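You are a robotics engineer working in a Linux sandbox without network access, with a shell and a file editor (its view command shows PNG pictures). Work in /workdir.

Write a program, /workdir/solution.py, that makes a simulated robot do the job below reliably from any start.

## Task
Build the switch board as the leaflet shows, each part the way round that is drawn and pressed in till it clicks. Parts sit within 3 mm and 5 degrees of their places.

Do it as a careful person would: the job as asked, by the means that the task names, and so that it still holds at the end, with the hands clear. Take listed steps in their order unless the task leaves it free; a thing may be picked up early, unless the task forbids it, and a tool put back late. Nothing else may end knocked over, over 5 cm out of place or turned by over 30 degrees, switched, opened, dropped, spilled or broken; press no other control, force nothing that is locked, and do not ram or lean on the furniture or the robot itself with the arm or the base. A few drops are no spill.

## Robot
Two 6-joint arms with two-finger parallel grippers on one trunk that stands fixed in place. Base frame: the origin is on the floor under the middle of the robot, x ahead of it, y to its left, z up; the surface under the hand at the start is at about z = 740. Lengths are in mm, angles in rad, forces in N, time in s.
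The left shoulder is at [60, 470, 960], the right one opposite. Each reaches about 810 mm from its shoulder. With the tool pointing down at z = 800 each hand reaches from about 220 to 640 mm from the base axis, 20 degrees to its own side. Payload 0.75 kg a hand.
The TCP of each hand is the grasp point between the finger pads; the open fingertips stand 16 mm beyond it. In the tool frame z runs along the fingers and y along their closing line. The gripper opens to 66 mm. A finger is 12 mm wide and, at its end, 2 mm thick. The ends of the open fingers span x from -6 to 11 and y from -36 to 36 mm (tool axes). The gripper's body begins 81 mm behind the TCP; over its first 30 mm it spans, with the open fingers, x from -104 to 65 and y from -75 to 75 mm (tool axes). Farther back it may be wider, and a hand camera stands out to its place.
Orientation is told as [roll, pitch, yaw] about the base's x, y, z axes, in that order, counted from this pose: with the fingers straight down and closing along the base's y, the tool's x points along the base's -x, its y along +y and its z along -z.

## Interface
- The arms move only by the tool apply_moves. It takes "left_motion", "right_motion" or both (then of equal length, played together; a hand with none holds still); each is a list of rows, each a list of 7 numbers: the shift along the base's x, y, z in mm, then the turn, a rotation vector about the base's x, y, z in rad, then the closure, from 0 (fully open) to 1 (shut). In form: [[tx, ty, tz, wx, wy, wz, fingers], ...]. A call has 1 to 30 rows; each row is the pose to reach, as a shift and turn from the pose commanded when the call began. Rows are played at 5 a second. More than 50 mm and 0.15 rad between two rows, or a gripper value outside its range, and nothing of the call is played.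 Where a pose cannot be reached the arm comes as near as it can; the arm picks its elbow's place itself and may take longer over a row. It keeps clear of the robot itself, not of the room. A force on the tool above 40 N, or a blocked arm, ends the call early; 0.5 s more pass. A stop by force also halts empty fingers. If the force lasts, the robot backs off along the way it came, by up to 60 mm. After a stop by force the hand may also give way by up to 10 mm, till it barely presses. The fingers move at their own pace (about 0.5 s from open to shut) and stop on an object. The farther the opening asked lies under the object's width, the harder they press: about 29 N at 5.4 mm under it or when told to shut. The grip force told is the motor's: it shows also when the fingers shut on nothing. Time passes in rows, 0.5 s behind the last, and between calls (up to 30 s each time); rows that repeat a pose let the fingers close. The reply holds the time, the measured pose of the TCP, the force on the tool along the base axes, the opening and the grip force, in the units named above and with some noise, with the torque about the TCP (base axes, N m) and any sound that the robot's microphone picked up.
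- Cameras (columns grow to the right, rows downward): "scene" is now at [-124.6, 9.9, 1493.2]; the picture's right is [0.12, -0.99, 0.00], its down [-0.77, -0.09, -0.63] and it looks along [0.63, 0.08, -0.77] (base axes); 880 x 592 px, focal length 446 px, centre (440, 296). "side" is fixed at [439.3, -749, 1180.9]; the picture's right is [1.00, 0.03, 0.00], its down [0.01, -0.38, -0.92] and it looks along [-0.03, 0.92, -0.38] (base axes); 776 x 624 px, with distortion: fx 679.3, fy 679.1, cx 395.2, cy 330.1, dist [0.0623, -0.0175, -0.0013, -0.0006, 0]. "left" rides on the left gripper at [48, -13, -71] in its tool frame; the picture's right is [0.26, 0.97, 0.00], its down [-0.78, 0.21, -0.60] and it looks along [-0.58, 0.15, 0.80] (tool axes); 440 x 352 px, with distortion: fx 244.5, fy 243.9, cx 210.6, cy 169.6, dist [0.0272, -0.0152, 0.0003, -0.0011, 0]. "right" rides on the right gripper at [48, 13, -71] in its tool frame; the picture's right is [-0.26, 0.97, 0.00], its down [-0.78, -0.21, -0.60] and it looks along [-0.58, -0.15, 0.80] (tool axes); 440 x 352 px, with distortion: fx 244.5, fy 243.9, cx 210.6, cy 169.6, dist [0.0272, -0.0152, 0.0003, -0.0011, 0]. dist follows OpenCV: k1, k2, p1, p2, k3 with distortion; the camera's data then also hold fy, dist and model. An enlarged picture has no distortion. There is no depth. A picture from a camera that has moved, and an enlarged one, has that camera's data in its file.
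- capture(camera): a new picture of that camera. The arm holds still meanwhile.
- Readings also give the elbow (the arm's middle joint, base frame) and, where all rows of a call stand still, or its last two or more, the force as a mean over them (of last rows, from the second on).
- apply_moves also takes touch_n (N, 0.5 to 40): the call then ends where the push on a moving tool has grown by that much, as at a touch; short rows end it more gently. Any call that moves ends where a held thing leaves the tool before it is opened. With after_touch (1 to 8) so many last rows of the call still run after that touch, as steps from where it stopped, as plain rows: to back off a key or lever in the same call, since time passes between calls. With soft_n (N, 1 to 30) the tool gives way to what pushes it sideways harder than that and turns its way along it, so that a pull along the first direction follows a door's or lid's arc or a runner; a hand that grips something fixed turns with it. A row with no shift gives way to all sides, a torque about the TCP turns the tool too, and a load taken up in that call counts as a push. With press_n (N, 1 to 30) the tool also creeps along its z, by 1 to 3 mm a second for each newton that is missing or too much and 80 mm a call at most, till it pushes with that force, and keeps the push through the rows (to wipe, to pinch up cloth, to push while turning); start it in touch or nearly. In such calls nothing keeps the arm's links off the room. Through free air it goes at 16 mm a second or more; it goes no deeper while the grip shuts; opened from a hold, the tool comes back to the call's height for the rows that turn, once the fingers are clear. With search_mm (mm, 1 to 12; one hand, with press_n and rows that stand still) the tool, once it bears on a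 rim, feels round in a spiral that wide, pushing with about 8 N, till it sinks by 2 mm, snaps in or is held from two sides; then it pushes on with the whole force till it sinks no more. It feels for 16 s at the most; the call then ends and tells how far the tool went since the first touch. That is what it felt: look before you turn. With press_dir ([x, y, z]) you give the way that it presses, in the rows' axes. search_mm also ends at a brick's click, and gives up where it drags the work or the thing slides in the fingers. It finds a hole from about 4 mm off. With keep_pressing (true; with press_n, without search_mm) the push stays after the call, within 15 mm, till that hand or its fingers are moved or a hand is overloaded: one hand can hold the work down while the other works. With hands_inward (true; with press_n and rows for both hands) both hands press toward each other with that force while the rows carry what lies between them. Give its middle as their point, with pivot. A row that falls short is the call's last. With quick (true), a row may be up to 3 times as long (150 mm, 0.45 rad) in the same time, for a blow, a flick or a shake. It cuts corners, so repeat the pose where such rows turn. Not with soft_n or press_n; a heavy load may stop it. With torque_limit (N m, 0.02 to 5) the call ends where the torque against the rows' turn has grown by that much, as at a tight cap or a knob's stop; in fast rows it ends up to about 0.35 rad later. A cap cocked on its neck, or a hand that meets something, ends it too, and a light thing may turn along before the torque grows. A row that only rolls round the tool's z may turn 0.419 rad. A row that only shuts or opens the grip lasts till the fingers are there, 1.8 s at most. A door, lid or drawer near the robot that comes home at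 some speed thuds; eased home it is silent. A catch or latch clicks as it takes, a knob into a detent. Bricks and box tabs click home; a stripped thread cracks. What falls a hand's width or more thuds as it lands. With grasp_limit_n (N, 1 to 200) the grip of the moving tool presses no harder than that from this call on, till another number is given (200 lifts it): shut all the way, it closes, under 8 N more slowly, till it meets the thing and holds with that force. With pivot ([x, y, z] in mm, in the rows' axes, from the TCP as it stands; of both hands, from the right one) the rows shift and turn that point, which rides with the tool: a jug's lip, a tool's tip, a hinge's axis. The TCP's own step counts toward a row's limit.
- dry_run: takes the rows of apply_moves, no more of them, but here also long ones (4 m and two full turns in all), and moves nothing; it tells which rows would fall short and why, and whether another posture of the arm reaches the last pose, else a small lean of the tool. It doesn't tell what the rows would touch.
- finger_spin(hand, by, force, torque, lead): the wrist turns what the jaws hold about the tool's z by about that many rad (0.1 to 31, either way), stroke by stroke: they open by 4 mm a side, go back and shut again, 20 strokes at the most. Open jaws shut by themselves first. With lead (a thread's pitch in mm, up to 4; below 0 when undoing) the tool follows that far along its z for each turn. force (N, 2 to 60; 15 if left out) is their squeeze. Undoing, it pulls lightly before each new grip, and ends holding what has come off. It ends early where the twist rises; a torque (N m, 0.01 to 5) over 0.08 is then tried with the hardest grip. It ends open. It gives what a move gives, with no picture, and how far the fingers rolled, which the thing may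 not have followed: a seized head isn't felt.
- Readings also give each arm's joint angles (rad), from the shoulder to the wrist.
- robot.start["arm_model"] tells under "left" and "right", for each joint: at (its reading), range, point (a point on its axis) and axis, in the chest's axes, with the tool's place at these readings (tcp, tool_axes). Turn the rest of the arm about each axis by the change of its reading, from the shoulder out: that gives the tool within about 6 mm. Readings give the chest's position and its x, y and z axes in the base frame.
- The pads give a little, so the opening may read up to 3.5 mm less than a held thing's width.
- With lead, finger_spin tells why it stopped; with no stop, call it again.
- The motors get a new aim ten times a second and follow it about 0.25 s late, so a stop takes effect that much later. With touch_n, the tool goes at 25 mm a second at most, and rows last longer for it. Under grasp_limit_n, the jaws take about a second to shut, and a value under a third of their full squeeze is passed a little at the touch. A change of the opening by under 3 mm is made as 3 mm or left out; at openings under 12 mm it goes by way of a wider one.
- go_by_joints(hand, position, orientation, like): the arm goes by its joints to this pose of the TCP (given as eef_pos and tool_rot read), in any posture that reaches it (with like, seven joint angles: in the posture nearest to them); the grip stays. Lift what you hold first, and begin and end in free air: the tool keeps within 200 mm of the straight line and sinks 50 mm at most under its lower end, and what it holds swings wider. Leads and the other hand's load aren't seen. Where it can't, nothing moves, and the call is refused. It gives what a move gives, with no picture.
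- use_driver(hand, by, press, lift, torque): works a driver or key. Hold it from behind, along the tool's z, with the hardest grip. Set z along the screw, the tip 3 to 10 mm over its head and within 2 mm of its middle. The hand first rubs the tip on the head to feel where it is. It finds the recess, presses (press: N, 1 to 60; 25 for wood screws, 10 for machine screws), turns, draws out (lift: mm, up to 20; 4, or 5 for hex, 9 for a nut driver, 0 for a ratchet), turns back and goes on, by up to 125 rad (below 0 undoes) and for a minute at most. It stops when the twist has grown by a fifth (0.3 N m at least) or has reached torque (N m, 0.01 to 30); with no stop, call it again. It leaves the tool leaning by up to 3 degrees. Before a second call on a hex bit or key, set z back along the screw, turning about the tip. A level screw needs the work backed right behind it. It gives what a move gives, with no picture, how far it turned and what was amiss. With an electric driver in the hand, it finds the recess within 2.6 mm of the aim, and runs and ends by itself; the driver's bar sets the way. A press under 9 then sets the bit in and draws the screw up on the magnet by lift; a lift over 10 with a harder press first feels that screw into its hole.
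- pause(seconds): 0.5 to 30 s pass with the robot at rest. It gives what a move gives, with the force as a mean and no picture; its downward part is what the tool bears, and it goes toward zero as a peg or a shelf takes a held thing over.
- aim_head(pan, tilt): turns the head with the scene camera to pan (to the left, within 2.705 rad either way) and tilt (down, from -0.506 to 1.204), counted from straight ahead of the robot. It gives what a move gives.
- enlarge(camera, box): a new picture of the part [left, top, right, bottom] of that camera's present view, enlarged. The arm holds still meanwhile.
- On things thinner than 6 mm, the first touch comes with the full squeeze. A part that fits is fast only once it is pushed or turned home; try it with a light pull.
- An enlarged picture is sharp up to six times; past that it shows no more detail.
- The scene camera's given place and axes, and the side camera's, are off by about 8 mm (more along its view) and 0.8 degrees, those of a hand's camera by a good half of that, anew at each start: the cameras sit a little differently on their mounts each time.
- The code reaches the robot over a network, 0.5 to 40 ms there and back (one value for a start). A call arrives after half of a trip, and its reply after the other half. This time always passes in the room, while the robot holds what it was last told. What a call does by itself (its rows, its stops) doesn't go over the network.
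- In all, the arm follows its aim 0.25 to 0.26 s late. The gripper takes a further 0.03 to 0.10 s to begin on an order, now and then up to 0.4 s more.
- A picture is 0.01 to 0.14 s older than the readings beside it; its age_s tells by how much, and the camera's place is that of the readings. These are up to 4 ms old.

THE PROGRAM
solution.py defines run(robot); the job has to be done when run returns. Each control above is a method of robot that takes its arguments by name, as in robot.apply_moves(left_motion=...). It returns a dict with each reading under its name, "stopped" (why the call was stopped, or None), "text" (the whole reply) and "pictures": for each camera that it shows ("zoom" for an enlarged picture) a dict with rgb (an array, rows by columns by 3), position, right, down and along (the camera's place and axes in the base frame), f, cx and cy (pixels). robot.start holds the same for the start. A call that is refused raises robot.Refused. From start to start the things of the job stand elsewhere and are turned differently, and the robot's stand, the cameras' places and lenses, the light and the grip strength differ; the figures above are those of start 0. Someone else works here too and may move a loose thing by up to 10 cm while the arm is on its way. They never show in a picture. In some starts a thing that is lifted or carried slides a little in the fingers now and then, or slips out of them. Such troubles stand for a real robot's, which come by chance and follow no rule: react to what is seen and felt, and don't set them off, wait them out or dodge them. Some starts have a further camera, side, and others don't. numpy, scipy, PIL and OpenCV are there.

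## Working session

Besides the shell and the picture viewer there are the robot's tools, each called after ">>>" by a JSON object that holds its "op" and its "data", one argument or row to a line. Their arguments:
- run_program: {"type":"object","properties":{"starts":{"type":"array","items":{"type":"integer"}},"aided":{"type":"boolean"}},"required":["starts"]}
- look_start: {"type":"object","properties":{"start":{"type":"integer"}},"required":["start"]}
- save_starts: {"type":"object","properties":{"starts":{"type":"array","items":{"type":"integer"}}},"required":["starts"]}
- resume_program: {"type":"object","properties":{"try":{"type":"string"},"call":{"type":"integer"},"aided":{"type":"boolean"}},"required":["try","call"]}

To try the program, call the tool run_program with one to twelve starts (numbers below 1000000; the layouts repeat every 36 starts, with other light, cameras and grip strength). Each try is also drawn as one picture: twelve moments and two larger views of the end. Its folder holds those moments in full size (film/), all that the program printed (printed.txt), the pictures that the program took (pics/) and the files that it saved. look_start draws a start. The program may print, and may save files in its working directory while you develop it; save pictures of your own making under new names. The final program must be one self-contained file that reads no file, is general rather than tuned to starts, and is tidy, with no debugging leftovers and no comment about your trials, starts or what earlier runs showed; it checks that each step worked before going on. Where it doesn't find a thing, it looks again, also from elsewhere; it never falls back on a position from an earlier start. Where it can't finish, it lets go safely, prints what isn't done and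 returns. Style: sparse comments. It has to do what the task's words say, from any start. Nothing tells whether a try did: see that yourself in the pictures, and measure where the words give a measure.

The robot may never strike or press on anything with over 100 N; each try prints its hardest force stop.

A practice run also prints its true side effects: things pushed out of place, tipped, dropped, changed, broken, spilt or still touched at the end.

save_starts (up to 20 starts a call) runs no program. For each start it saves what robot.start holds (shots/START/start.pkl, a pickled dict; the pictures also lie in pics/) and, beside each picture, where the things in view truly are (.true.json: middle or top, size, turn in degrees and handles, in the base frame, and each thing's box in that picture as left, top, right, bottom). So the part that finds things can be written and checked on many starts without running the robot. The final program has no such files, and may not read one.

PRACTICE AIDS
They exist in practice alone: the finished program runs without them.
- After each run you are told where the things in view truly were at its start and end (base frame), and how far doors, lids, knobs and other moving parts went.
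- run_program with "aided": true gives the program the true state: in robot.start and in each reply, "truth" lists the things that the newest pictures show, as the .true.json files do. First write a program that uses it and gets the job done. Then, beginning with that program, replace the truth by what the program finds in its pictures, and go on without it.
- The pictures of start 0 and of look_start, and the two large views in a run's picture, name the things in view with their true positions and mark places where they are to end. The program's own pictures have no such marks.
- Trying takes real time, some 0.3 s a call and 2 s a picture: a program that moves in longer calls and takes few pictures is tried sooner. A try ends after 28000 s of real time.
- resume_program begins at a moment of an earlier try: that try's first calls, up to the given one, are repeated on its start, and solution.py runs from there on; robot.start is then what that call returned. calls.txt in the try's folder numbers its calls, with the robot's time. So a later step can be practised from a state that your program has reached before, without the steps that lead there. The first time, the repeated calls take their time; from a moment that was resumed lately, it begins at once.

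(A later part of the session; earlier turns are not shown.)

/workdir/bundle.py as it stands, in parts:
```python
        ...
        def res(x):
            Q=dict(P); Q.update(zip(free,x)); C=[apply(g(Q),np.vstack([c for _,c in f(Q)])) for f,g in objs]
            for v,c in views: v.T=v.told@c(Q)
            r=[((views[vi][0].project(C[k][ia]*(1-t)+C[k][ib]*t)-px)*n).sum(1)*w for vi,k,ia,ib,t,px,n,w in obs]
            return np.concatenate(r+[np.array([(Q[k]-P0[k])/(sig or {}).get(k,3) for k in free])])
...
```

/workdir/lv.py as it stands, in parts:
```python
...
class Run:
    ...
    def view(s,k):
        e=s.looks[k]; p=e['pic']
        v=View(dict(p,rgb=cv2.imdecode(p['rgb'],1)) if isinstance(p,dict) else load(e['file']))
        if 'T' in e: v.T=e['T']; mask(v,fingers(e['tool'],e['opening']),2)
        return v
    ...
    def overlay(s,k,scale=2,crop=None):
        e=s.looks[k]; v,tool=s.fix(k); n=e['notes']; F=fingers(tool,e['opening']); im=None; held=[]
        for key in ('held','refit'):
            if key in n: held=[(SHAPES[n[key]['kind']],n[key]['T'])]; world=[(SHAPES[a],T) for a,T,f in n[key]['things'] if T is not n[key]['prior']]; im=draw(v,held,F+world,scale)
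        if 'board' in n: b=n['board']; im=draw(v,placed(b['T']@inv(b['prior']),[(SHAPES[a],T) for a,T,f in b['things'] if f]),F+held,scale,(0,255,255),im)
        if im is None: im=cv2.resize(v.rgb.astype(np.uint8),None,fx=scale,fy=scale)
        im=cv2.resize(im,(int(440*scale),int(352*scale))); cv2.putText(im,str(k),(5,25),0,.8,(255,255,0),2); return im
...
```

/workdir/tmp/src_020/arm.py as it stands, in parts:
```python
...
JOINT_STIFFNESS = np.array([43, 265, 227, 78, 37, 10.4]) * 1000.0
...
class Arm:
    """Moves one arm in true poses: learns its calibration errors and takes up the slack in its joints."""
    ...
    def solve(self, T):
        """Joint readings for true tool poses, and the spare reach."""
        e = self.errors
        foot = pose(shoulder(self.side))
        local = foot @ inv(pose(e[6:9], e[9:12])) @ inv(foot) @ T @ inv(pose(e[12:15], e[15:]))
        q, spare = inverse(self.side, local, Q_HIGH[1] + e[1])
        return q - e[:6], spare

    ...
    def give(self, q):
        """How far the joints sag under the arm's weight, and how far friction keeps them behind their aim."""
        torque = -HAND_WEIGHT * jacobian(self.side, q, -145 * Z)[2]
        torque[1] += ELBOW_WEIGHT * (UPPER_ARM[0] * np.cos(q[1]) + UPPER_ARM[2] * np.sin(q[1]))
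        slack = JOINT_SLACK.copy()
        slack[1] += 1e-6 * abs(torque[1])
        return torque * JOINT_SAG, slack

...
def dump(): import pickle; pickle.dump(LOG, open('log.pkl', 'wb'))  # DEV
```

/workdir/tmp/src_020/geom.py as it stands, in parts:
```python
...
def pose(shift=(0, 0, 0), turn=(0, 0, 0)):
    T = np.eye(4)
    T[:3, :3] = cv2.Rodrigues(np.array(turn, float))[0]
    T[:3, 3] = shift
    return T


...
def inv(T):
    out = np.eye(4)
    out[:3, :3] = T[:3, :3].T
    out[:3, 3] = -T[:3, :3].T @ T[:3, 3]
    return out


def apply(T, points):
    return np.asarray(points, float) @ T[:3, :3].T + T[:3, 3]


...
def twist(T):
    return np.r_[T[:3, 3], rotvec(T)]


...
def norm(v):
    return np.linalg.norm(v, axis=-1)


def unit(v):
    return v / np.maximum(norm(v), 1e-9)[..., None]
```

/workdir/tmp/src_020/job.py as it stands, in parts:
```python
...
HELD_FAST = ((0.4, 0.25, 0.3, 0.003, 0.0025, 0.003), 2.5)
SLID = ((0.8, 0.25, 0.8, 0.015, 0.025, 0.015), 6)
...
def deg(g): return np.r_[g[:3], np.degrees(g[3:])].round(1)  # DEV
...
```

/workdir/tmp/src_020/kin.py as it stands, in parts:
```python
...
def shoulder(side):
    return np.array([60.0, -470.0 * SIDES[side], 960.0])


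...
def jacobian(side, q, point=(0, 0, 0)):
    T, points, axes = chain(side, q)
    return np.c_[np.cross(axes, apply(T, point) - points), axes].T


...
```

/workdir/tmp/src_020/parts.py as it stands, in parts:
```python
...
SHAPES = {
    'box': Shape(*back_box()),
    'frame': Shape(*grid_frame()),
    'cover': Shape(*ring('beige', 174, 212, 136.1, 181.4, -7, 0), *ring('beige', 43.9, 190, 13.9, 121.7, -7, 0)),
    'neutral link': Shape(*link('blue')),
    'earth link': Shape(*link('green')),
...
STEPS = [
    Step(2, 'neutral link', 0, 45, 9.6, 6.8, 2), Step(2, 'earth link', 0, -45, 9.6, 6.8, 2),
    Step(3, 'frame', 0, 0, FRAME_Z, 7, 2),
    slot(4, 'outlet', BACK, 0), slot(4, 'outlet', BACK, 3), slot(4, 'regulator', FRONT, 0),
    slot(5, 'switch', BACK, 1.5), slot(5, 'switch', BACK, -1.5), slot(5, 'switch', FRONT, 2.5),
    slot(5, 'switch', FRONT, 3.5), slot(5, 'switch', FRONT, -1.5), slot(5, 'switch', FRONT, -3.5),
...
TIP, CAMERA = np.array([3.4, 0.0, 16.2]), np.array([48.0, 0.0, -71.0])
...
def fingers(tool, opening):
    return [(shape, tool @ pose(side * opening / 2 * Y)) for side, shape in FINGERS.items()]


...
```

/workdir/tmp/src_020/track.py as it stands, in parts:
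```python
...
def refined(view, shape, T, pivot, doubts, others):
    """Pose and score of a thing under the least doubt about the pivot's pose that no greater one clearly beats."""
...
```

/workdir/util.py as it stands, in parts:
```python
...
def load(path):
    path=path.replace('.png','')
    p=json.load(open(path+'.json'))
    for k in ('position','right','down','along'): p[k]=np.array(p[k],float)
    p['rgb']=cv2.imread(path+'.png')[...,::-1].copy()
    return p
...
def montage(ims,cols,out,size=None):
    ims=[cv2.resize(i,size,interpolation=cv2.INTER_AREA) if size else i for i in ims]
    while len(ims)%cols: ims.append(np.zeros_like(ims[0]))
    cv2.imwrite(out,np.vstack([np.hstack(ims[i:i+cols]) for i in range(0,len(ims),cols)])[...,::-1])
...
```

```bash
cd /workdir && export OMP_NUM_THREADS=1 OPENBLAS_NUM_THREADS=1 && cat src/kin.py | sed -n 1,56p && cat > an40.py <<E
from lv import *
for s in (14,32,34,35):
    L=pickle.load(open(f'runs/020_start{s}/log.pkl','rb'))
    seqs=[];cur=[]
    for e in L:
        if e.get('tag')=='press' and 'push' in e and e['push'][2]<0: cur.append(e)
        elif cur: seqs.append(cur); cur=[]
    for c in seqs:
        if c[-1]['push'][2]<=-21 and max(norm(e['force']) for e in c)>22:
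            print('--',s,c[0]['side'])
            a=Arm.__new__(Arm); a.side=c[0]['side']
            for e in c[3:]:
                sag,sl=a.give(e['q']); J=jacobian(a.side,e['q'],TIP)
                lead=(e['aim']+sag-e['q']); tau=lead*JOINT_STIFFNESS
                W=np.linalg.solve(J.T,tau); spring=np.array(e['push'])@J[:3]/JOINT_STIFFNESS
                print(e['push'][2],'way',e['way'].round().astype(int),'rest/slack',((lead-spring)/sl).round(1),'pred',(-W[:3]).round(),'read',e['force'].round(),'tip',(apply(e['tool'],TIP)-apply(c[0]['tool'],TIP)).round(1))
E
python an40.py | sed 's/  */ /g' | head -60
```

```text
from parts import *


# ---------------------------------------------------------------- arm kinematics

SIDES = {'left': -1, 'right': 1}
UPPER_ARM, FOREARM, HAND = np.array([59.55, 0, 300]), 300.0, 199.8
Q_LOW = np.array([-3.05, -1.81, 0.26, -3.05, -1.83, -3.05])
Q_HIGH = np.array([3.05, 1.2217, 3.10, 3.05, 2.19, 3.05])


def shoulder(side):
    return np.array([60.0, -470.0 * SIDES[side], 960.0])


def chain(side, q):
    """Tool pose, and a point and the axis of each joint."""
    s = SIDES[side]
    T, points, axes = np.eye(4), [], []
    for offset, axis, angle in zip((shoulder(side), 0 * Z, UPPER_ARM, FOREARM * Z, 0 * Z, 0 * Z),
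                                   (s * Z, Y, Y, s * Z, Y, s * Z), q):
        T = T @ pose(offset, axis * angle)
        points.append(T[:3, 3])
        axes.append(T[:3, :3] @ axis)
    return T @ pose(HAND * Z), np.array(points), np.array(axes)


def forward(side, q):
    return chain(side, q)[0]


def jacobian(side, q, point=(0, 0, 0)):
    T, points, axes = chain(side, q)
    return np.c_[np.cross(axes, apply(T, point) - points), axes].T


def inverse(side, T, lift_limit):
    """Joint angles for tool poses, and the spare reach of the wrist in mm."""
    s = SIDES[side]
    x, y, high = np.moveaxis(T[..., :3, 3] - HAND * T[..., :3, 2] - shoulder(side), -1, 0)
    heading, out = np.arctan2(y, x), np.hypot(x, y)
    upper, bend = norm(UPPER_ARM), np.arctan2(UPPER_ARM[0], UPPER_ARM[2])
    elbow_out, elbow_high = upper * np.sin(lift_limit + bend), upper * np.cos(lift_limit + bend)
    limit = np.where(high > 2 * elbow_high, np.sqrt(np.maximum((upper + FOREARM) ** 2 - high ** 2, 1)),
                     elbow_out + np.sqrt(np.maximum(FOREARM ** 2 - (high - elbow_high) ** 2, 1)))
    spare, out = limit - out, np.minimum(out, limit - 0.5)
    span = np.clip(np.hypot(out, high), 10, upper + FOREARM - 0.01)
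    lift = np.arctan2(out, high) - np.arccos((upper ** 2 + span ** 2 - FOREARM ** 2) / (2 * upper * span)) - bend
    elbow = np.arccos((span ** 2 - upper ** 2 - FOREARM ** 2) / (2 * upper * FOREARM)) + bend
    h, pitch = heading[..., None], (lift + elbow)[..., None]
    outward = np.cos(h) * T[..., 0, :3] + np.sin(h) * T[..., 1, :3]
    a = np.cos(pitch) * outward - np.sin(pitch) * T[..., 2, :3]
    b = np.cos(h) * T[..., 1, :3] - np.sin(h) * T[..., 0, :3]
    c = np.sin(pitch) * outward + np.cos(pitch) * T[..., 2, :3]
    return np.stack([s * heading, lift, elbow, s * np.arctan2(b[..., 2], a[..., 2]),
                     np.arccos(np.clip(c[..., 2], -1, 1)), s * np.arctan2(c[..., 1], -c[..., 0])], -1), spare
-- 14 left
-15.0 way [-1 1 -1 1 -1 -1] rest/slack [-1.8 1.1 -1.1 6.7 -3.9 -6.1] pred [-26. 16. 22.] read [ 13. -10. 17.] tip [-0.9 0.9 -0. ]
-18.0 way [-1 1 -1 1 -1 -1] rest/slack [-2. 1.2 -0.8 6.4 -5.5 -4.9] pred [-23. 14. 26.] read [ 6. -5. 17.] tip [-1.3 1.6 0. ]
-21.0 way [-1 1 -1 1 -1 -1] rest/slack [-2.5 1.2 -0.5 5.9 -7.9 -3.4] pred [-20. 11. 30.] read [ 1. -2. 20.] tip [-2.5 2.4 -0.2]
-- 14 left
-15.0 way [ 1 1 -1 -1 -1 -1] rest/slack [ 1.3 1.2 -1.3 -0.1 -1.9 -3. ] pred [-24. 13. 23.] read [-0. -1. 17.] tip [-0.1 0.2 -0.4]
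-18.0 way [ 1 1 -1 1 -1 -1] rest/slack [ 1.4 1.2 -1.3 1.7 -2. -1.7] pred [-24. 12. 27.] read [12. -6. 19.] tip [-0.1 0.3 -0.3]
-21.0 way [ 1 1 -1 1 -1 -1] rest/slack [ 1.5 1.2 -1.4 1.4 -2. -1.9] pred [-25. 13. 30.] read [13. -6. 20.] tip [-0.2 0.4 -0.3]
-24.0 way [ 1 1 -1 1 -1 -1] rest/slack [ 1.7 1.2 -1.5 2.2 -3.7 -4. ] pred [-24. 13. 34.] read [11. -7. 22.] tip [-1.5 0.8 -1.2]
-- 32 left
-15.0 way [ 1 1 1 -1 -1 1] rest/slack [ 2. 1.1 0.9 -3.6 -2.6 0.8] pred [-7. 7. 23.] read [11. -9. 18.] tip [-0.1 0.6 -0.6]
-18.0 way [ 1 1 1 -1 -1 1] rest/slack [ 2. 1.2 0.6 -3.3 -2.8 0.7] pred [-11. 10. 26.] read [ 23. -17. 19.] tip [-0.4 0.9 -0.6]
-21.0 way [ 1 1 -1 -1 -1 1] rest/slack [ 2. 1.2 -1.3 -3.4 -3.6 0.8] pred [-24. 21. 29.] read [10. -6. 20.] tip [-0.9 1.1 -0.5]
-24.0 way [ 1 1 -1 -1 -1 1] rest/slack [ 2. 1.2 -1.3 -2.6 -6. 0.6] pred [-23. 20. 32.] read [ 14. -10. 23.] tip [-2.9 2.3 -1.6]
-- 32 left
-15.0 way [ 1 1 -1 -1 -1 1] rest/slack [ 0.9 1.3 -1.4 -2.4 -3.7 1.9] pred [-23. 21. 23.] read [-3. 3. 14.] tip [-1.8 1.4 -0.1]
-18.0 way [ 1 1 -1 -1 -1 1] rest/slack [ 0.8 1.2 -1.3 -1.2 -3.9 -0.8] pred [-22. 20. 26.] read [ 13. -12. 18.] tip [-1.9 1.6 -0.4]
-21.0 way [ 1 1 -1 -1 -1 -1] rest/slack [ 1. 1.3 -1.3 -2.2 -4.2 -2.5] pred [-23. 21. 30.] read [12. -9. 19.] tip [-2.1 1.7 -0.3]
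-- 34 left
-15.0 way [ 1 1 -1 1 -1 1] rest/slack [ 0.9 1.7 -3.9 1. -3.6 -0.1] pred [-45. 43. 28.] read [-3. 3. 16.] tip [-3.5 2.7 -1. ]
-18.0 way [ 1 1 -1 1 -1 -1] rest/slack [ 0.7 1.8 -3.7 0.1 -4.7 1.2] pred [-43. 42. 32.] read [-5. 5. 19.] tip [-4.2 2.8 -1.1]
-21.0 way [ 1 1 -1 -1 -1 1] rest/slack [ 0.2 1.7 -3.6 -0.6 -6. 2.9] pred [-41. 41. 35.] read [-2. 4. 20.] tip [-5.1 3.3 -1.8]
-- 34 left
-15.0 way [ 1 1 1 1 -1 1] rest/slack [ 2.5 1.2 1. -3.4 -4.2 2.7] pred [-7. 8. 24.] read [ 6. -3. 18.] tip [-1.6 0.7 -0.5]
-18.0 way [ 1 1 1 -1 -1 1] rest/slack [ 2.2 1.2 0.9 -3.5 -4.8 1.9] pred [-7. 9. 27.] read [ 9. -8. 19.] tip [-2.1 0.8 -0.5]
-21.0 way [ 1 1 1 -1 -1 1] rest/slack [ 2.4 1.3 0.6 -4.4 -5.3 2.9] pred [-9. 11. 30.] read [ 20. -15. 20.] tip [-2.7 1.3 -1.2]
-- 34 right
-15.0 way [-1 1 1 -1 -1 -1] rest/slack [-2.1 1.2 1. -1. -3.8 -5.9] pred [-6. -5. 25.] read [13. 15. 18.] tip [-0.3 -0.1 -0.2]
-18.0 way [-1 1 1 -1 -1 -1] rest/slack [-1.9 1.2 1. -2.5 -4.1 -5.2] pred [-5. -5. 28.] read [13. 16. 18.] tip [-0.4 -0.3 -0.3]
-21.0 way [-1 1 1 -1 -1 -1] rest/slack [-2.4 1.2 1.1 -0.1 -4.8 -9. ] pred [-7. -5. 31.] read [12. 15. 22.] tip [-0.6 -0.6 -0.3]
-24.0 way [-1 1 1 1 -1 -1] rest/slack [-2.5 1.3 1.1 1.6 -5.5 -9.7] pred [-7. -5. 34.] read [17. 20. 23.] tip [-0.9 -1. -0.4]
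-- 35 right
-15.0 way [-1 1 -1 1 -1 -1] rest/slack [-1.7 1.3 -1.2 4. -4.7 -3.9] pred [-22. -19. 24.] read [ 5. 5. 17.] tip [-0.1 -0.3 -0.4]
-18.0 way [-1 1 -1 1 -1 -1] rest/slack [-1.7 1.3 -1.2 3.3 -5.1 -1.8] pred [-21. -20. 27.] read [ 7. 8. 17.] tip [-0.3 -0.5 -0.4]
-21.0 way [-1 1 -1 1 -1 -1] rest/slack [-2.1 1.3 -0.9 5.5 -6.2 -3.4] pred [-21. -17. 30.] read [11. 12. 22.] tip [-0.3 -0.9 -0.3]
-24.0 way [-1 1 -1 1 -1 -1] rest/slack [-2.4 1.3 -1. 6.7 -7.3 -6.2] pred [-22. -18. 33.] read [11. 12. 22.] tip [-0.8 -1.7 -0.5]
-27.0 way [-1 1 -1 1 -1 -1] rest/slack [-2.6 1.4 -0.8 5.4 -8.9 -2.5] pred [-20. -17. 37.] read [ 9. 10. 25.] tip [-1.4 -2.3 -0.7]
-- 35 right
-15.0 way [ 1 1 -1 -1 -1 1] rest/slack [ 1.8 1.3 -0.9 -1.6 -5.6 0.2] pred [-20. -18. 24.] read [-1. -2. 15.] tip [-0.4 -0.2 -0.2]
-18.0 way [ 1 1 -1 -1 -1 -1] rest/slack [ 2. 1.2 -0.7 -2. -6.1 2. ] pred [-17. -16. 27.] read [ 2. 2. 16.] tip [-0.5 -0.3 -0.2]
-21.0 way [ 1 1 1 -1 -1 1] rest/slack [ 2.1 1.2 1.3 -2. -6.3 2. ] pred [-4. -5. 31.] read [14. 11. 22.] tip [-0.7 -0.5 -0.5]
-- 35 right
-15.0 way [ 1 1 1 1 -1 -1] rest/slack [ 1.5 1.2 0.3 -0. -1.7 -1. ] pred [-13. -10. 24.] read [19. 13. 17.] tip [-0. -0. -0.4]
-18.0 way [ 1 1 -1 -1 -1 -1] rest/slack [ 1.5 1.2 -1.7 -1.9 -1.7 -1.1] pred [-30. -22. 26.] read [ 4. 3. 18.] tip [-0. -0. -0.3]
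-21.0 way [ 1 1 -1 -1 -1 -1] rest/slack [ 1.7 1.2 -0.9 2.8 -4.1 -3. ] pred [-20. -15. 31.] read [18. 10. 21.] tip [-0.7 -0.8 -0.4]
-24.0 way [ 1 1 -1 1 -1 -1] rest/slack [ 1.9 1.2 -1. 3.1 -4.2 -3.1] pred [-20. -15. 34.] read [ 4. 2. 22.] tip [-0.7 -0.8 -0.5]
-27.0 way [ 1 1 -1 1 -1 -1] rest/slack [ 2.2 1.2 -1.3 1.4 -4.1 -1. ] pred [-24. -18. 37.] read [22. 15. 24.] tip [-0.9 -0.9 -0.5]
-- 35 right
-15.0 way [ 1 1 -1 -1 -1 1] rest/slack [ 2. 0.9 -1.1 -3.3 -1.9 1.9] pred [-25. -14. 21.] read [-6. -3. 15.] tip [-0.1 -0.3 -0.3]
-18.0 way [ 1 1 -1 -1 -1 1] rest/slack [ 2.1 0.8 -1.1 -3.3 -1.9 2. ] pred [-25. -14. 23.] read [13. 8. 18.] tip [-0.1 -0.4 -0.4]
-21.0 way [ 1 1 -1 -1 -1 1] rest/slack [ 1.8 0.8 -1. -0.7 -2.5 0.3] pred [-21. -12. 27.] read [11. 7. 18.] tip [-0.7 -0.7 -1.3]
-- 35 right
-15.0 way [ 1 1 -1 -1 -1 1] rest/slack [ 2.4 1.3 -1.8 -3.2 -4.2 1.7] pred [-30. -21. 23.] read [13. 6. 16.] tip [-2. -2. -0.2]
-18.0 way [ 1 1 -1 -1 -1 1] rest/slack [ 2.5 1.3 -1.6 -2.8 -4.7 2. ] pred [-28. -19. 26.] read [ 2. 1. 18.] tip [-2.1 -2.2 -0.3]
-21.0 way [ 1 1 -1 -1 -1 1] rest/slack [ 2.6 1.3 -1.8 -2.9 -5.7 2.4] pred [-30. -21. 29.] read [ 9. 5. 20.] tip [-3.3 -2.6 -1.3]
-- 35 right
-15.0 way [ 1 1 -1 -1 -1 1] rest/slack [ 1.8 1.3 -2.2 -4. -2.1 2.7] pred [-34. -26. 23.] read [ 4. 1. 17.] tip [-0.9 0.1 -0.5]
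-18.0 way [ 1 1 -1 -1 -1 1] rest/slack [ 1.8 1.3 -2.2 -4. -2.1 2.7] pred [-35. -26. 26.] read [15. 8. 20.] tip [-0.9 0. -0.6]
-21.0 way [ 1 1 -1 -1 -1 1] rest/slack [ 1.8 1.2 -1.9 0.4 -3.2 -0.4] pred [-29. -22. 31.] read [-9. -6. 21.] tip [-1.4 -0.7 -1.5]
```

```bash
cd /workdir && export OMP_NUM_THREADS=1 OPENBLAS_NUM_THREADS=1 && cat > an41.py <<E
from lv import *
import sys
R=[]
for f in glob.glob(f'runs/{sys.argv[1]}_start*/log.pkl'):
    L=pickle.load(open(f,'rb')); s=int(f.split('start')[1].split('/')[0])
    seqs=[];cur=[]
    for e in L:
        if e.get('tag')=='press' and 'push' in e and e['push'][2]<0: cur.append(e)
        elif cur: seqs.append(cur); cur=[]
    for c in seqs:
        side=c[0]['side']; t0=apply(c[0]['tool'],TIP); r=unit((t0-shoulder(side))*(1,1,0)); t=np.cross(Z,r)
        for e in c:
            d=apply(e['tool'],TIP)-t0; z=e['tool'][:3,2]
            R.append((s*2+(side=='left'),-e['push'][2],e['way'][2],z@r,z@t,e['force']@r,e['force']@t,e['force'][2],d@r,d@t,e['q'][2]))
R=np.array(R); print(len(R))
np.set_printoptions(precision=2)
for name,col in (('Fr',5),('Ft',6),('Fz',7),('dr',8),('dt',9)):
    A=np.c_[np.ones(len(R)),R[:,1],R[:,2],R[:,1]*R[:,3],R[:,1]*R[:,4]]
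    x=np.linalg.lstsq(A,R[:,col],rcond=None)[0]; res=R[:,col]-A@x; print(name,'const,F,way,F*zr,F*zt',x,'sd',res.std().round(2))
    if name=='Fr': print({int(k):(res[R[:,0]==k].mean().round().item(),res[R[:,0]==k].std().round().item()) for k in np.unique(R[:,0])})
E
python an41.py 020
```

```text
648
Fr const,F,way,F*zr,F*zt [-3.8   0.62  7.75  0.44  0.19] sd 9.39
{20: (3.0, 8.0), 21: (-2.0, 11.0), 29: (-0.0, 8.0), 44: (-1.0, 9.0), 45: (1.0, 11.0), 62: (-4.0, 13.0), 63: (-1.0, 10.0), 64: (3.0, 8.0), 65: (-1.0, 8.0), 66: (2.0, 10.0), 67: (-0.0, 7.0), 68: (1.0, 9.0), 69: (-2.0, 11.0), 70: (1.0, 9.0), 71: (3.0, 10.0)}
Ft const,F,way,F*zr,F*zt [ 0.08  0.01  0.01 -0.02 -0.24] sd 1.45
Fz const,F,way,F*zr,F*zt [ 1.87  0.7  -0.53  0.41  0.02] sd 2.68
dr const,F,way,F*zr,F*zt [ 0.57 -0.15 -0.06  0.   -0.02] sd 0.96
dt const,F,way,F*zr,F*zt [ 0.07 -0.01  0.02  0.01  0.04] sd 0.46
```

```bash
cd /workdir && export OMP_NUM_THREADS=1 OPENBLAS_NUM_THREADS=1 && cat > v1.py <<E
from lv import *
r=Run('020_start14')
for e in r.L:
    if e.get('note')=='world':
        box=e['things'][0][1]; print('world',[deg(twist(inv(box@STEPS[2].place)@T)) for k,T,f in e['things'] if k=='frame'])
ks=[e['k'] for e in r.looks if 320<e.get('time',0)<480 and e['notes']]
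for k in ks:
    for key,n in r.looks[k]['notes'].items():
        if 'T' in n: print(k,r.looks[k]['time'],key,deg(twist(inv(n['things'][0][1]@STEPS[2].place)@n['T'])))
montage([r.overlay(k,1) for k in ks[:12]],4,'tmp/m.png')
E
python v1.py
```

```text
world [array([  24.7,  275.9,  -38.4,   -0. ,   -0. , -170. ])]
world [array([16.6,  1. ,  0.3, -0. ,  0.1, -0.4])]
world [array([0., 0., 0., 0., 0., 0.])]
world [array([0., 0., 0., 0., 0., 0.])]
world [array([0., 0., 0., 0., 0., 0.])]
36 337.8 held [ 1.3  2.4 35.2  0.2  0.7 -0.9]
37 340.9 board [ 1.6  0.6  1.   0.2 -0.1 -0. ]
38 347.8 held [ 1.4  1.1  2.9 -0.3 -1.3 -0.6]
39 357.7 refit [  8.3   6.9 -10.4   5.1   0.3   0.5]
40 377.9 refit [  8.3   6.4 -11.1   4.8   0.3   0.3]
42 391.0 held [ 1.1 -3.1 39.1 -0.4 -0.5  0.3]
43 394.1 board [ 3.9 -0.   1.4  0.5 -0.3  0.8]
44 402.9 held [ 4.3 -0.5  3.2 -0.2 -0.5 -0.1]
45 409.5 refit [ 0.1  0.   1.9  0.2 -0.1  0.1]
46 435.3 refit [ 0.2 -0.2  2.   0.1  0.1  0.3]
55 476.2 refit [16.4  0.9  0.8  0.4 -0.8 -0.3]
```

View /workdir/tmp/m.png

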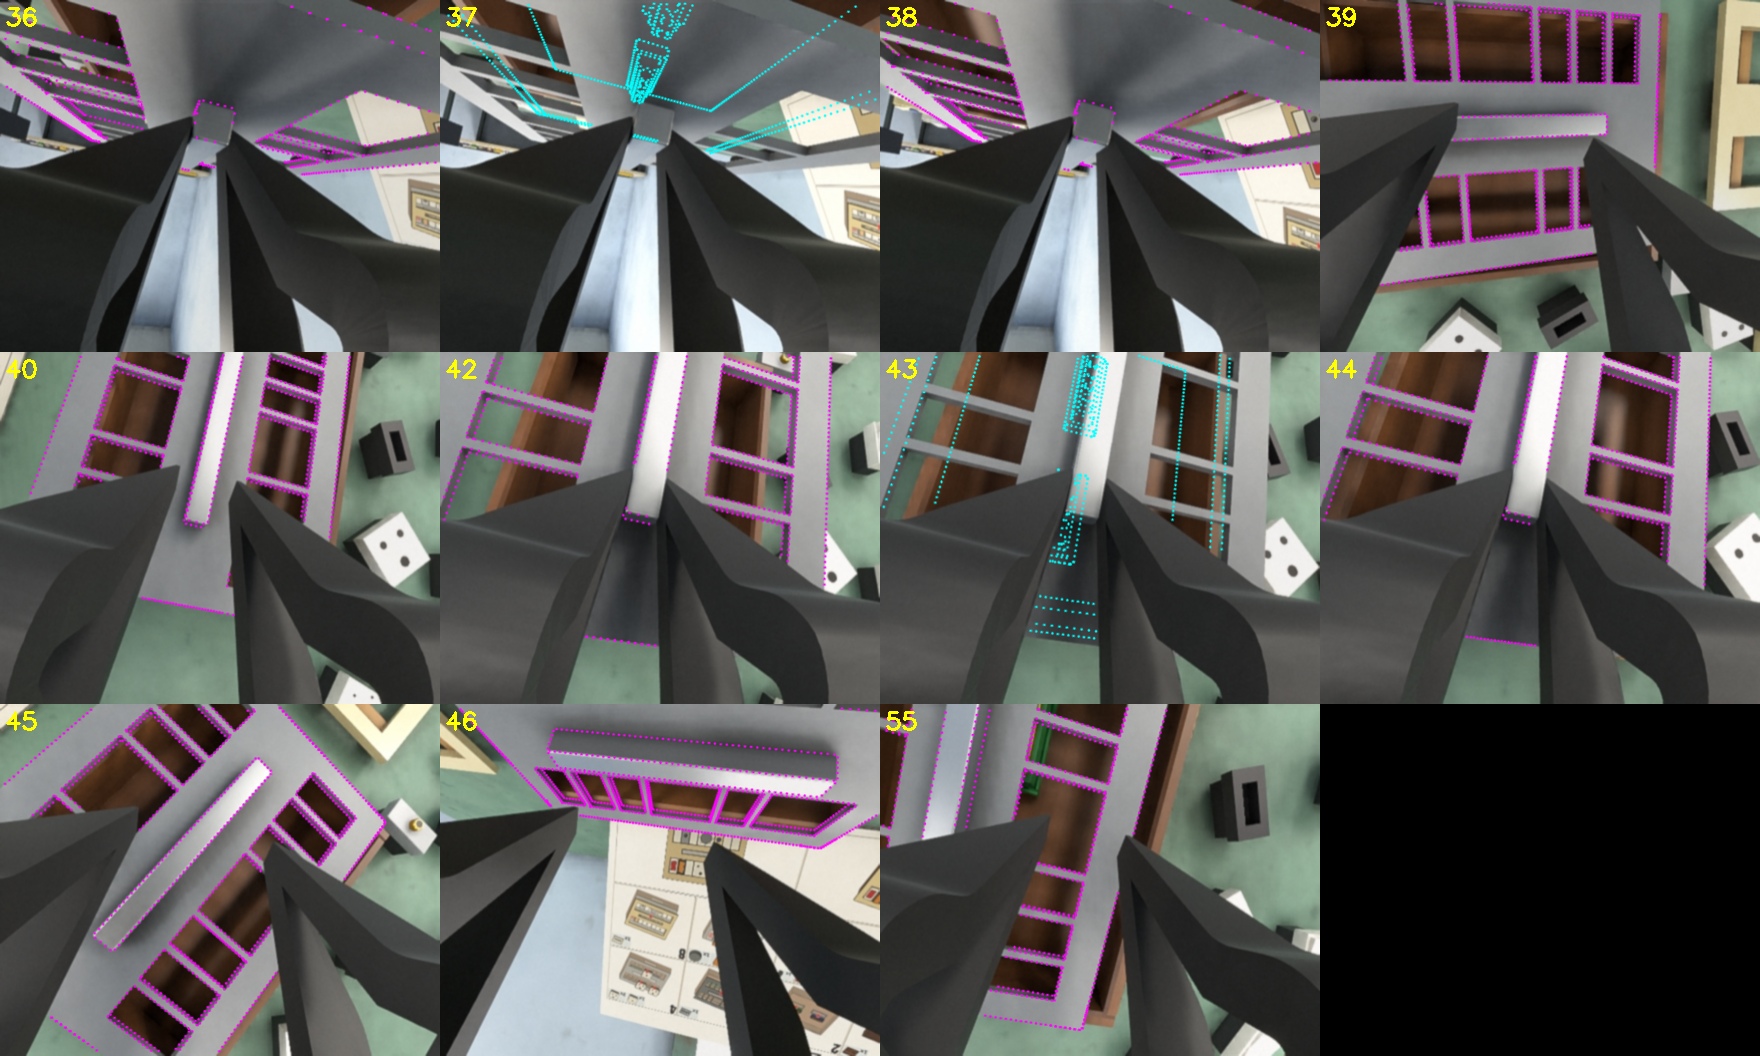

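```bash
cd /workdir && export OMP_NUM_THREADS=1 OPENBLAS_NUM_THREADS=1 && cat > seg.sh <<'E'
# sh seg.sh RUN START from to
awk "/$3/,/$4/" runs/$1_start$2/printed.txt | grep -v "${5:-sink\|locate\|push [048] \|push 12\|push 2.5}" | cut -c1-130 | sed 's/  */ /g'
E
sh seg.sh 020 10 'CARRY fuse base.* t 1777' 'CARRY neon'; sh seg.sh 020 22 'CARRY fuse base.* t 1347' 'CARRY fuse base.* t 1504'; cat > v1.py <<E
from lv import *
r=Run('020_start10'); ks=[e['k'] for e in r.looks if 1790<e.get('time',0)<1890 and e['notes'] and 'board' not in e['notes']]
ims=[r.overlay(k,1) for k in ks[-4:]]
r=Run('020_start22'); ks=[e['k'] for e in r.looks if 1360<e.get('time',0)<1480 and e['notes']]
montage(ims+[r.overlay(k,1) for k in ks[:8]],4,'tmp/m.png')
E
python v1.py
```

```text
CARRY fuse base right cost 5.26 w 49 tilt 55 tip [ 4. 6. 24.] spare 48,11 FINAL t 1777.7
 fit fuse base 0.82 [ 0.3 0.5 0. 0.3 -0. -0.3]
 at grip [ 0.7 0.7 -0.1 0.1 0.1 0. ]
 opening 47.0 of 49.0
 held 0.47 [ 2.4 0.4 -2.1 -0.1 1.8 -1.4] open 47.0
 board 0.65 622 [ 0.1 -0.2 0.1 0.1 -0.1 0.3]
 push 4.5 [ 1.6 1.7 16.1 0.7 -0.6 -0.6]
 held 0.42 [-1.4 0. 0.2 -0.5 -0.2 0.2] open 47.0
 there (0, 0) [ 2.2 3.6 18. 1.3 -0.6 -0.1] low 7.4 False
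 board 0.57 630 [-0.2 -0.4 0.3 0.1 -0.1 0.2]
 push 4.5 [-0.8 -2.8 10.9 1.8 -0.8 0.5]
 held 0.52 [-1.3 0.8 2.9 1. 0.8 -3.8] open 47.2
 there (0, 0) [ 1.4 -1.5 9.7 -1.5 -3.7 1.3] low 7.4 False
 press right tilt 48 spare 17
 fit fuse base 0.58 [-1.2 -3.7 8.7 1. -0.4 0.2]
CARRY fuse base right cost 5.64 w 50 tilt 62 tip [-2. -4. 25.] spare 13,6 FINAL t 1861.8
 fit fuse base 0.78 [ 1.1 4. 1.7 9.4 -3.2 -0.1]
 at grip [-0.2 0.2 0.8 -0.1 -0.1 -0.1]
 opening 48.4 of 49.5
SETBACK stopped in row 3 (right hand): the held thing left the tool; the commanded pose is now the measured one
the fuse base has left the fingers
survey: missing [] box [599. 21.]
SETBACK no grip takes the fuse base to its place
STEP neon [ 45. -78.8]
CARRY neon left cost 2.98 w 22 tilt -15 tip [ 0. 0. 22.] spare 128,66 stage [392. 0.] t 1909.7
CARRY fuse base right cost 1.41 w 44 tilt 55 tip [-0. -2. 25.] spare 62,11 FINAL t 1347.1
 fit fuse base 0.72 [-0.2 1.5 1.5 0.3 0.2 0.3]
 at grip [-0.1 -0.6 0.5 -0.9 0.4 -0.1]
 opening 43.5 of 44.4
 held 0.69 [ 1.5 0.4 -1. -2.6 3.8 -2.3] open 43.5
 board 0.55 577 [-0.2 -0. -0.1 0. 0. -0.1]
 push 4.5 [ 0.4 -0.9 16.4 -0. -0.8 0.1]
 held 0.72 [ 0.1 0.1 -0.2 -0.2 0.1 -0.1] open 43.5
 there (0, 0) [ 0.4 0.2 16.5 0.6 -0.4 -0.1] low 7.4 False
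 board 0.55 492 [ 0.2 0.6 -0. 0.1 -0. 0.1]
 push 4.5 [ 1.6 0.1 26.7 1.9 -0.9 -1.5]
 held 0.7 [ 0. 0. -0.1 -0.6 0. -0.3] open 43.5
 there (0, 0) [ 2.1 1.2 27.1 2. -1.1 -1.1] low 7.4 False
 board 0.55 505 [ 0. 0.6 -0.2 0. 0.1 0. ]
 push 4.5 [ 2.5 0.5 26.8 1.4 -0.8 -0.9]
 held 0.7 [ 0. 0. -0. -0.2 -0. -0. ] open 43.5
 there (1.3, 0) [ 2.8 1.3 26.7 1.4 -0.7 -1.7] low 7.4 False
 board 0.57 512 [-0.1 0.5 -0.4 -0. 0.1 0. ]
 push 4.5 [ 0.4 1. 27.1 0.4 0.4 0.5]
 held 0.49 [-0. 0. 0.1 -0.1 0. 0. ] open 43.5
 there (-1.3, 0) [ 1.1 2. 27.4 0.4 0.3 0.5] low 7.4 False
 board 0.58 559 [ 0.2 0.8 -0.1 0. 0.1 0. ]
 push 4.5 [ 0.6 -1.4 16.3 0.7 -0.4 -1.1]
 held 0.76 [-0.2 -0. 0.3 -0. 0. 0.2] open 43.5
 there (0, 1.3) [ 1.2 -0.3 16.4 0.8 -0.5 -1.3] low 7.4 False
 board 0.58 486 [ 0.3 1. -0.4 0. 0.1 0.2]
 push 4.5 [ 2.1 -0.8 16.8 0.7 -1.8 0.3]
 held 0.72 [-0.1 -0. 0.2 -0. 0. 0.2] open 43.5
 there (0, -1.3) [ 3. 0.1 17. 0.9 -2. 0.3] low 7.4 False
SETBACK the fuse base does not go in
 held 0.72 [ 0.3 -0. -0.1 -0.1 0.1 0. ] open 43.5
 set down [-0.3 0.3 -0. -0.2 0.7 0.1]
survey: missing [] box [553. -11.]
CARRY fuse base right cost 1.42 w 44 tilt 55 tip [ 0. 2. 25.] spare 52,11 FINAL t 1504.5
```

View /workdir/tmp/m.png

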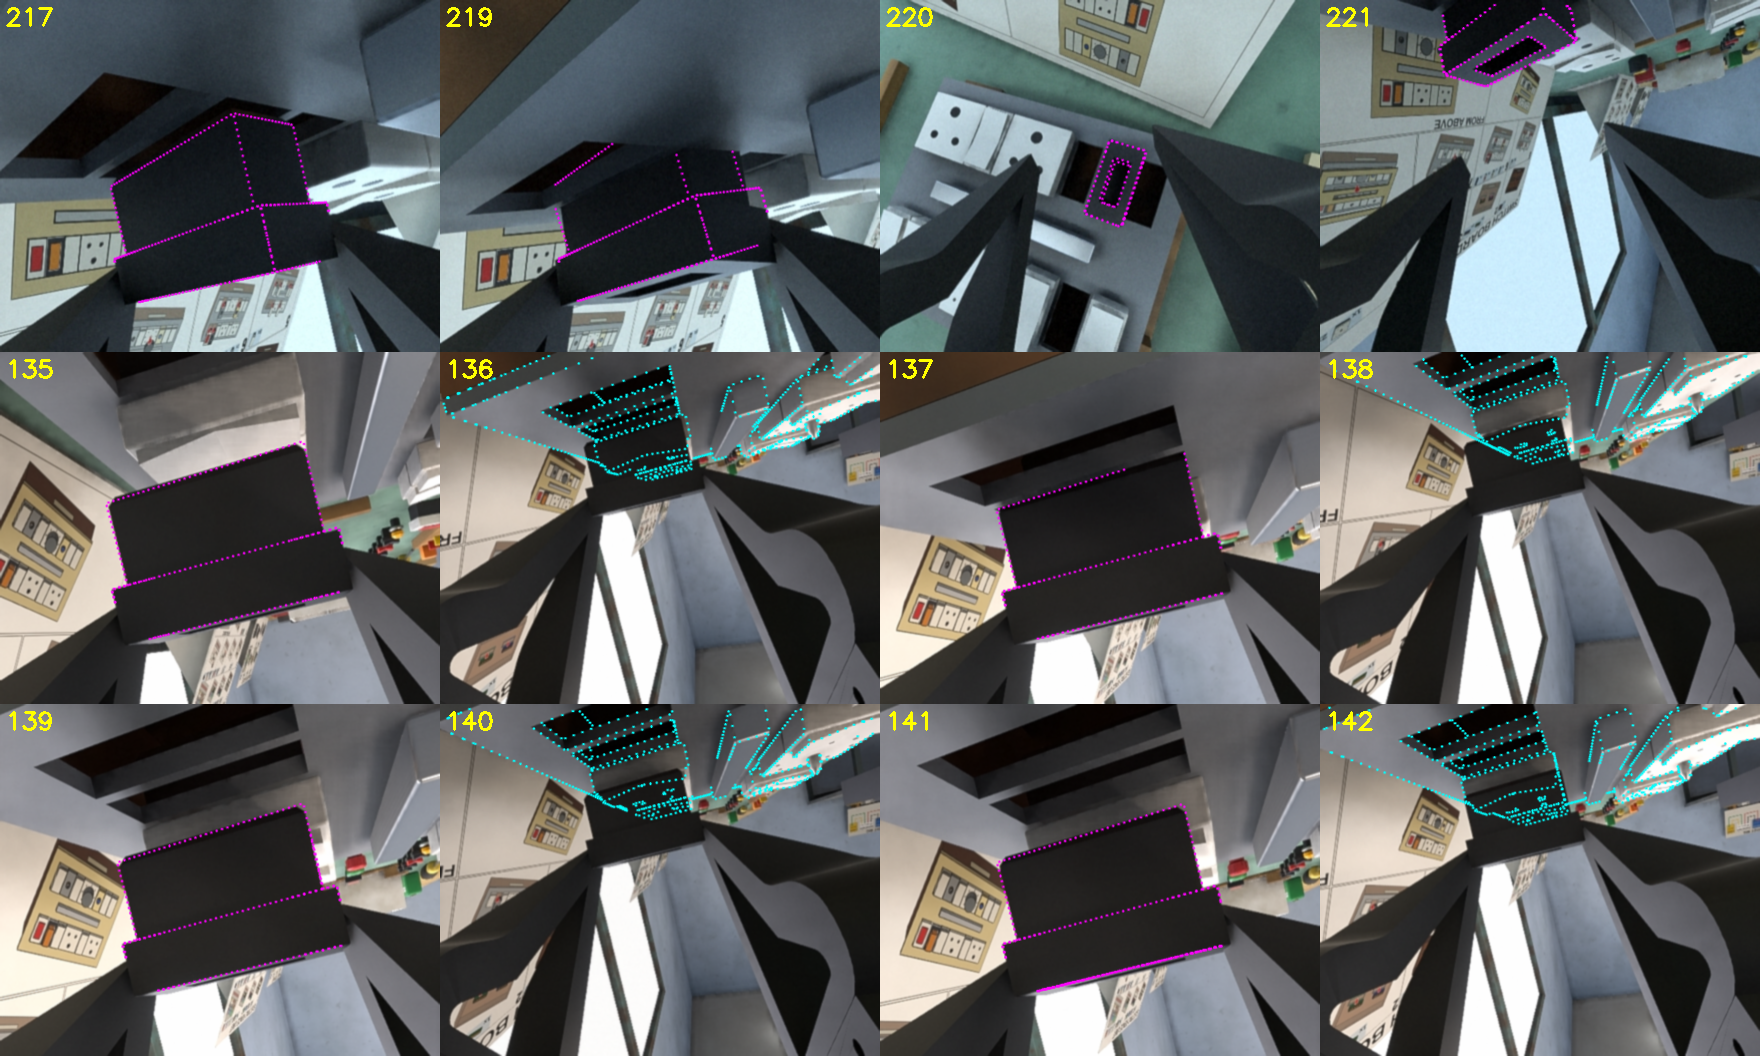

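```bash
cd /workdir && export OMP_NUM_THREADS=1 OPENBLAS_NUM_THREADS=1 && grep -H "^camera" runs/020_start*/printed.txt | sed 's/runs.020_//;s/.printed.txt//' | tr '\n' ' '; cat > an42.py <<E
from lv import *
import sys
out=[]
for s in sys.argv[2:]:
    r=Run(f'{sys.argv[1]}_start{s}'); prev=None
    for e in r.looks:
        n=e['notes'].get('held')
        if e.get('tag')=='pick': prev='pick'; pk=e['notes'].get('refit') or pk
        if n and prev=='pick':
            prev=None; sh=SHAPES[n['kind']]
            if sh.radius>60: continue
            v=r.view(e['k']); v.rgb*=np.clip(200/np.percentile(v.rgb[::4,::4],98),1,1.7); tips=e['tool']@pose(TIP); others=[(SHAPES[a],T) for a,T,f in n['things']]+fingers(e['tool'],e['opening'])
            res=[refined(v,sh,n['prior'],tips,[d],others) for d in (HELD_FAST,((3,1,3,.003,.003,.003),5),SLID)]
            tilt=np.degrees(np.arccos(-e['tool'][2,2]))*np.sign(-e['tool'][2,0])
            out.append(dict(s=s,side=e['side'],k=e['k'],tag=e['tag'],kind=n['kind'],w=e['opening'],tilt=tilt,used=deg(twist(inv(tips)@n['T']@inv(n['prior'])@tips)),res=[(sc,deg(twist(inv(tips)@T@inv(n['prior'])@tips))) for T,sc in res]))
pickle.dump(out,open(f'tmp/h{sys.argv[2]}.pkl','wb'))
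E
python an42.py 020 10 14 22 31 & python an42.py 020 32 33 34 35; wait; cat > an43.py <<E
from lv import *
O=pickle.load(open('tmp/h10.pkl','rb'))+pickle.load(open('tmp/h32.pkl','rb'))
def show(key):
    for g in sorted({key(o) for o in O}):
        S=[o for o in O if key(o)==g]; D=np.array([o['res'][1][1][:3] for o in S])
        print(g,len(S),np.median(D,0),'mad',1.48*np.median(abs(D-np.median(D,0)),0),'scores',np.median([[x[0] for x in o['res']] for o in S],0).round(2).tolist())
    print()
show(lambda o:(o['s'],o['side'][0])); show(lambda o:o['kind']); show(lambda o:int(o['tilt']//20*20))
E
python an43.py
```

```text
start10:camera left 0.59 start10:camera right 0.72 start14:camera left 0.57 start14:camera right 0.65 start22:camera left 0.51 start22:camera right 0.57 start31:camera left 0.62 start31:camera right 0.69 start32:camera left 0.67 start32:camera right 0.5 start33:camera left 0.49 start33:camera right 0.58 start34:camera left 0.55 start34:camera right 0.58 start35:camera left 0.61 start35:camera right 0.54 ('10', 'l') 14 [-0.2  0.1  0.5] mad [0.7 0.  0.4] scores [0.55, 0.56, 0.6]
('10', 'r') 10 [ 0.8 -0.1 -0.2] mad [2.4 0.2 3.2] scores [0.5, 0.44, 0.55]
('14', 'l') 18 [-0.2  0.   0.1] mad [0.4 0.  0.5] scores [0.54, 0.54, 0.62]
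('14', 'r') 6 [ 0.1 -0.1  0. ] mad [0.1 0.1 0.2] scores [0.54, 0.54, 0.54]
('22', 'l') 9 [-0.4  0.   0. ] mad [0.1 0.  0.3] scores [0.65, 0.66, 0.66]
('22', 'r') 12 [ 0.5  0.  -0.6] mad [0.6 0.1 0.9] scores [0.58, 0.59, 0.67]
('31', 'l') 17 [-0.2  0.  -0.3] mad [0.7 0.1 0.7] scores [0.54, 0.53, 0.56]
('31', 'r') 6 [-0.2 -0.2  0.4] mad [0.9 0.1 0.7] scores [0.62, 0.63, 0.68]
('32', 'l') 13 [-0.5  0.   0. ] mad [0.6 0.1 0.6] scores [0.59, 0.6, 0.61]
('32', 'r') 10 [0.3 0.  0. ] mad [0.7 0.1 0.7] scores [0.47, 0.49, 0.52]
('33', 'l') 12 [-0.1 -0.1  0.4] mad [0.6 0.1 1.1] scores [0.51, 0.53, 0.58]
('33', 'r') 9 [0.6 0.  0.1] mad [0.4 0.  0.9] scores [0.54, 0.54, 0.57]
('34', 'l') 11 [-0.6  0.   0.2] mad [0.3 0.  0.6] scores [0.57, 0.57, 0.63]
('34', 'r') 13 [0.4 0.1 0. ] mad [0.3 0.1 0.7] scores [0.57, 0.56, 0.59]
('35', 'l') 9 [-0.3  0.   0.5] mad [0.6 0.  1. ] scores [0.44, 0.5, 0.54]
('35', 'r') 11 [0.4 0.  0.2] mad [0.6 0.  0.7] scores [0.62, 0.62, 0.63]

aerial outlet 10 [-0.1  0.  -0.3] mad [0.5 0.  0.2] scores [0.53, 0.54, 0.54]
bell push 10 [-0.2  0.   0.2] mad [0.4 0.  0.4] scores [0.61, 0.61, 0.66]
earth link 13 [0. 0. 0.] mad [0.6 0.1 1.3] scores [0.43, 0.44, 0.47]
fuse base 12 [ 0.6  0.  -0.3] mad [0.4 0.1 0.8] scores [0.64, 0.64, 0.7]
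fuse carrier 9 [ 0.5  0.  -1.4] mad [0.4 0.1 0.9] scores [0.53, 0.56, 0.6]
knob 5 [1.3 0.3 0. ] mad [0.6 0.1 0.3] scores [0.69, 0.7, 0.7]
neon 12 [ 0.4  0.1 -0.1] mad [0.3 0.2 0.5] scores [0.54, 0.55, 0.57]
neutral link 17 [-0.1  0.  -0.2] mad [0.6 0.1 0.9] scores [0.41, 0.37, 0.43]
outlet 25 [-0.4  0.   0. ] mad [0.7 0.  0.3] scores [0.61, 0.61, 0.61]
regulator 8 [-0.5  0.   0.4] mad [0.2 0.  1. ] scores [0.59, 0.59, 0.61]
switch 59 [-0.2  0.   0.5] mad [0.7 0.1 0.7] scores [0.59, 0.6, 0.63]

-60 5 [ 0.  -0.1  0.8] mad [0.7 0.1 0.9] scores [0.57, 0.57, 0.67]
-40 6 [-0.4 -0.1  0.6] mad [0.5 0.2 0.5] scores [0.46, 0.46, 0.52]
-20 21 [0. 0. 0.] mad [0.7 0.1 0.3] scores [0.6, 0.6, 0.67]
0 30 [-0.2  0.   0.2] mad [0.4 0.1 0.4] scores [0.62, 0.63, 0.68]
20 48 [-0.2  0.   0.1] mad [0.6 0.  0.7] scores [0.53, 0.55, 0.57]
40 66 [ 0.3  0.  -0.1] mad [0.7 0.1 1. ] scores [0.55, 0.55, 0.57]
60 4 [ 3.  -0.1 -3. ] mad [0.2 0.4 0.1] scores [0.48, 0.4, 0.53]
```

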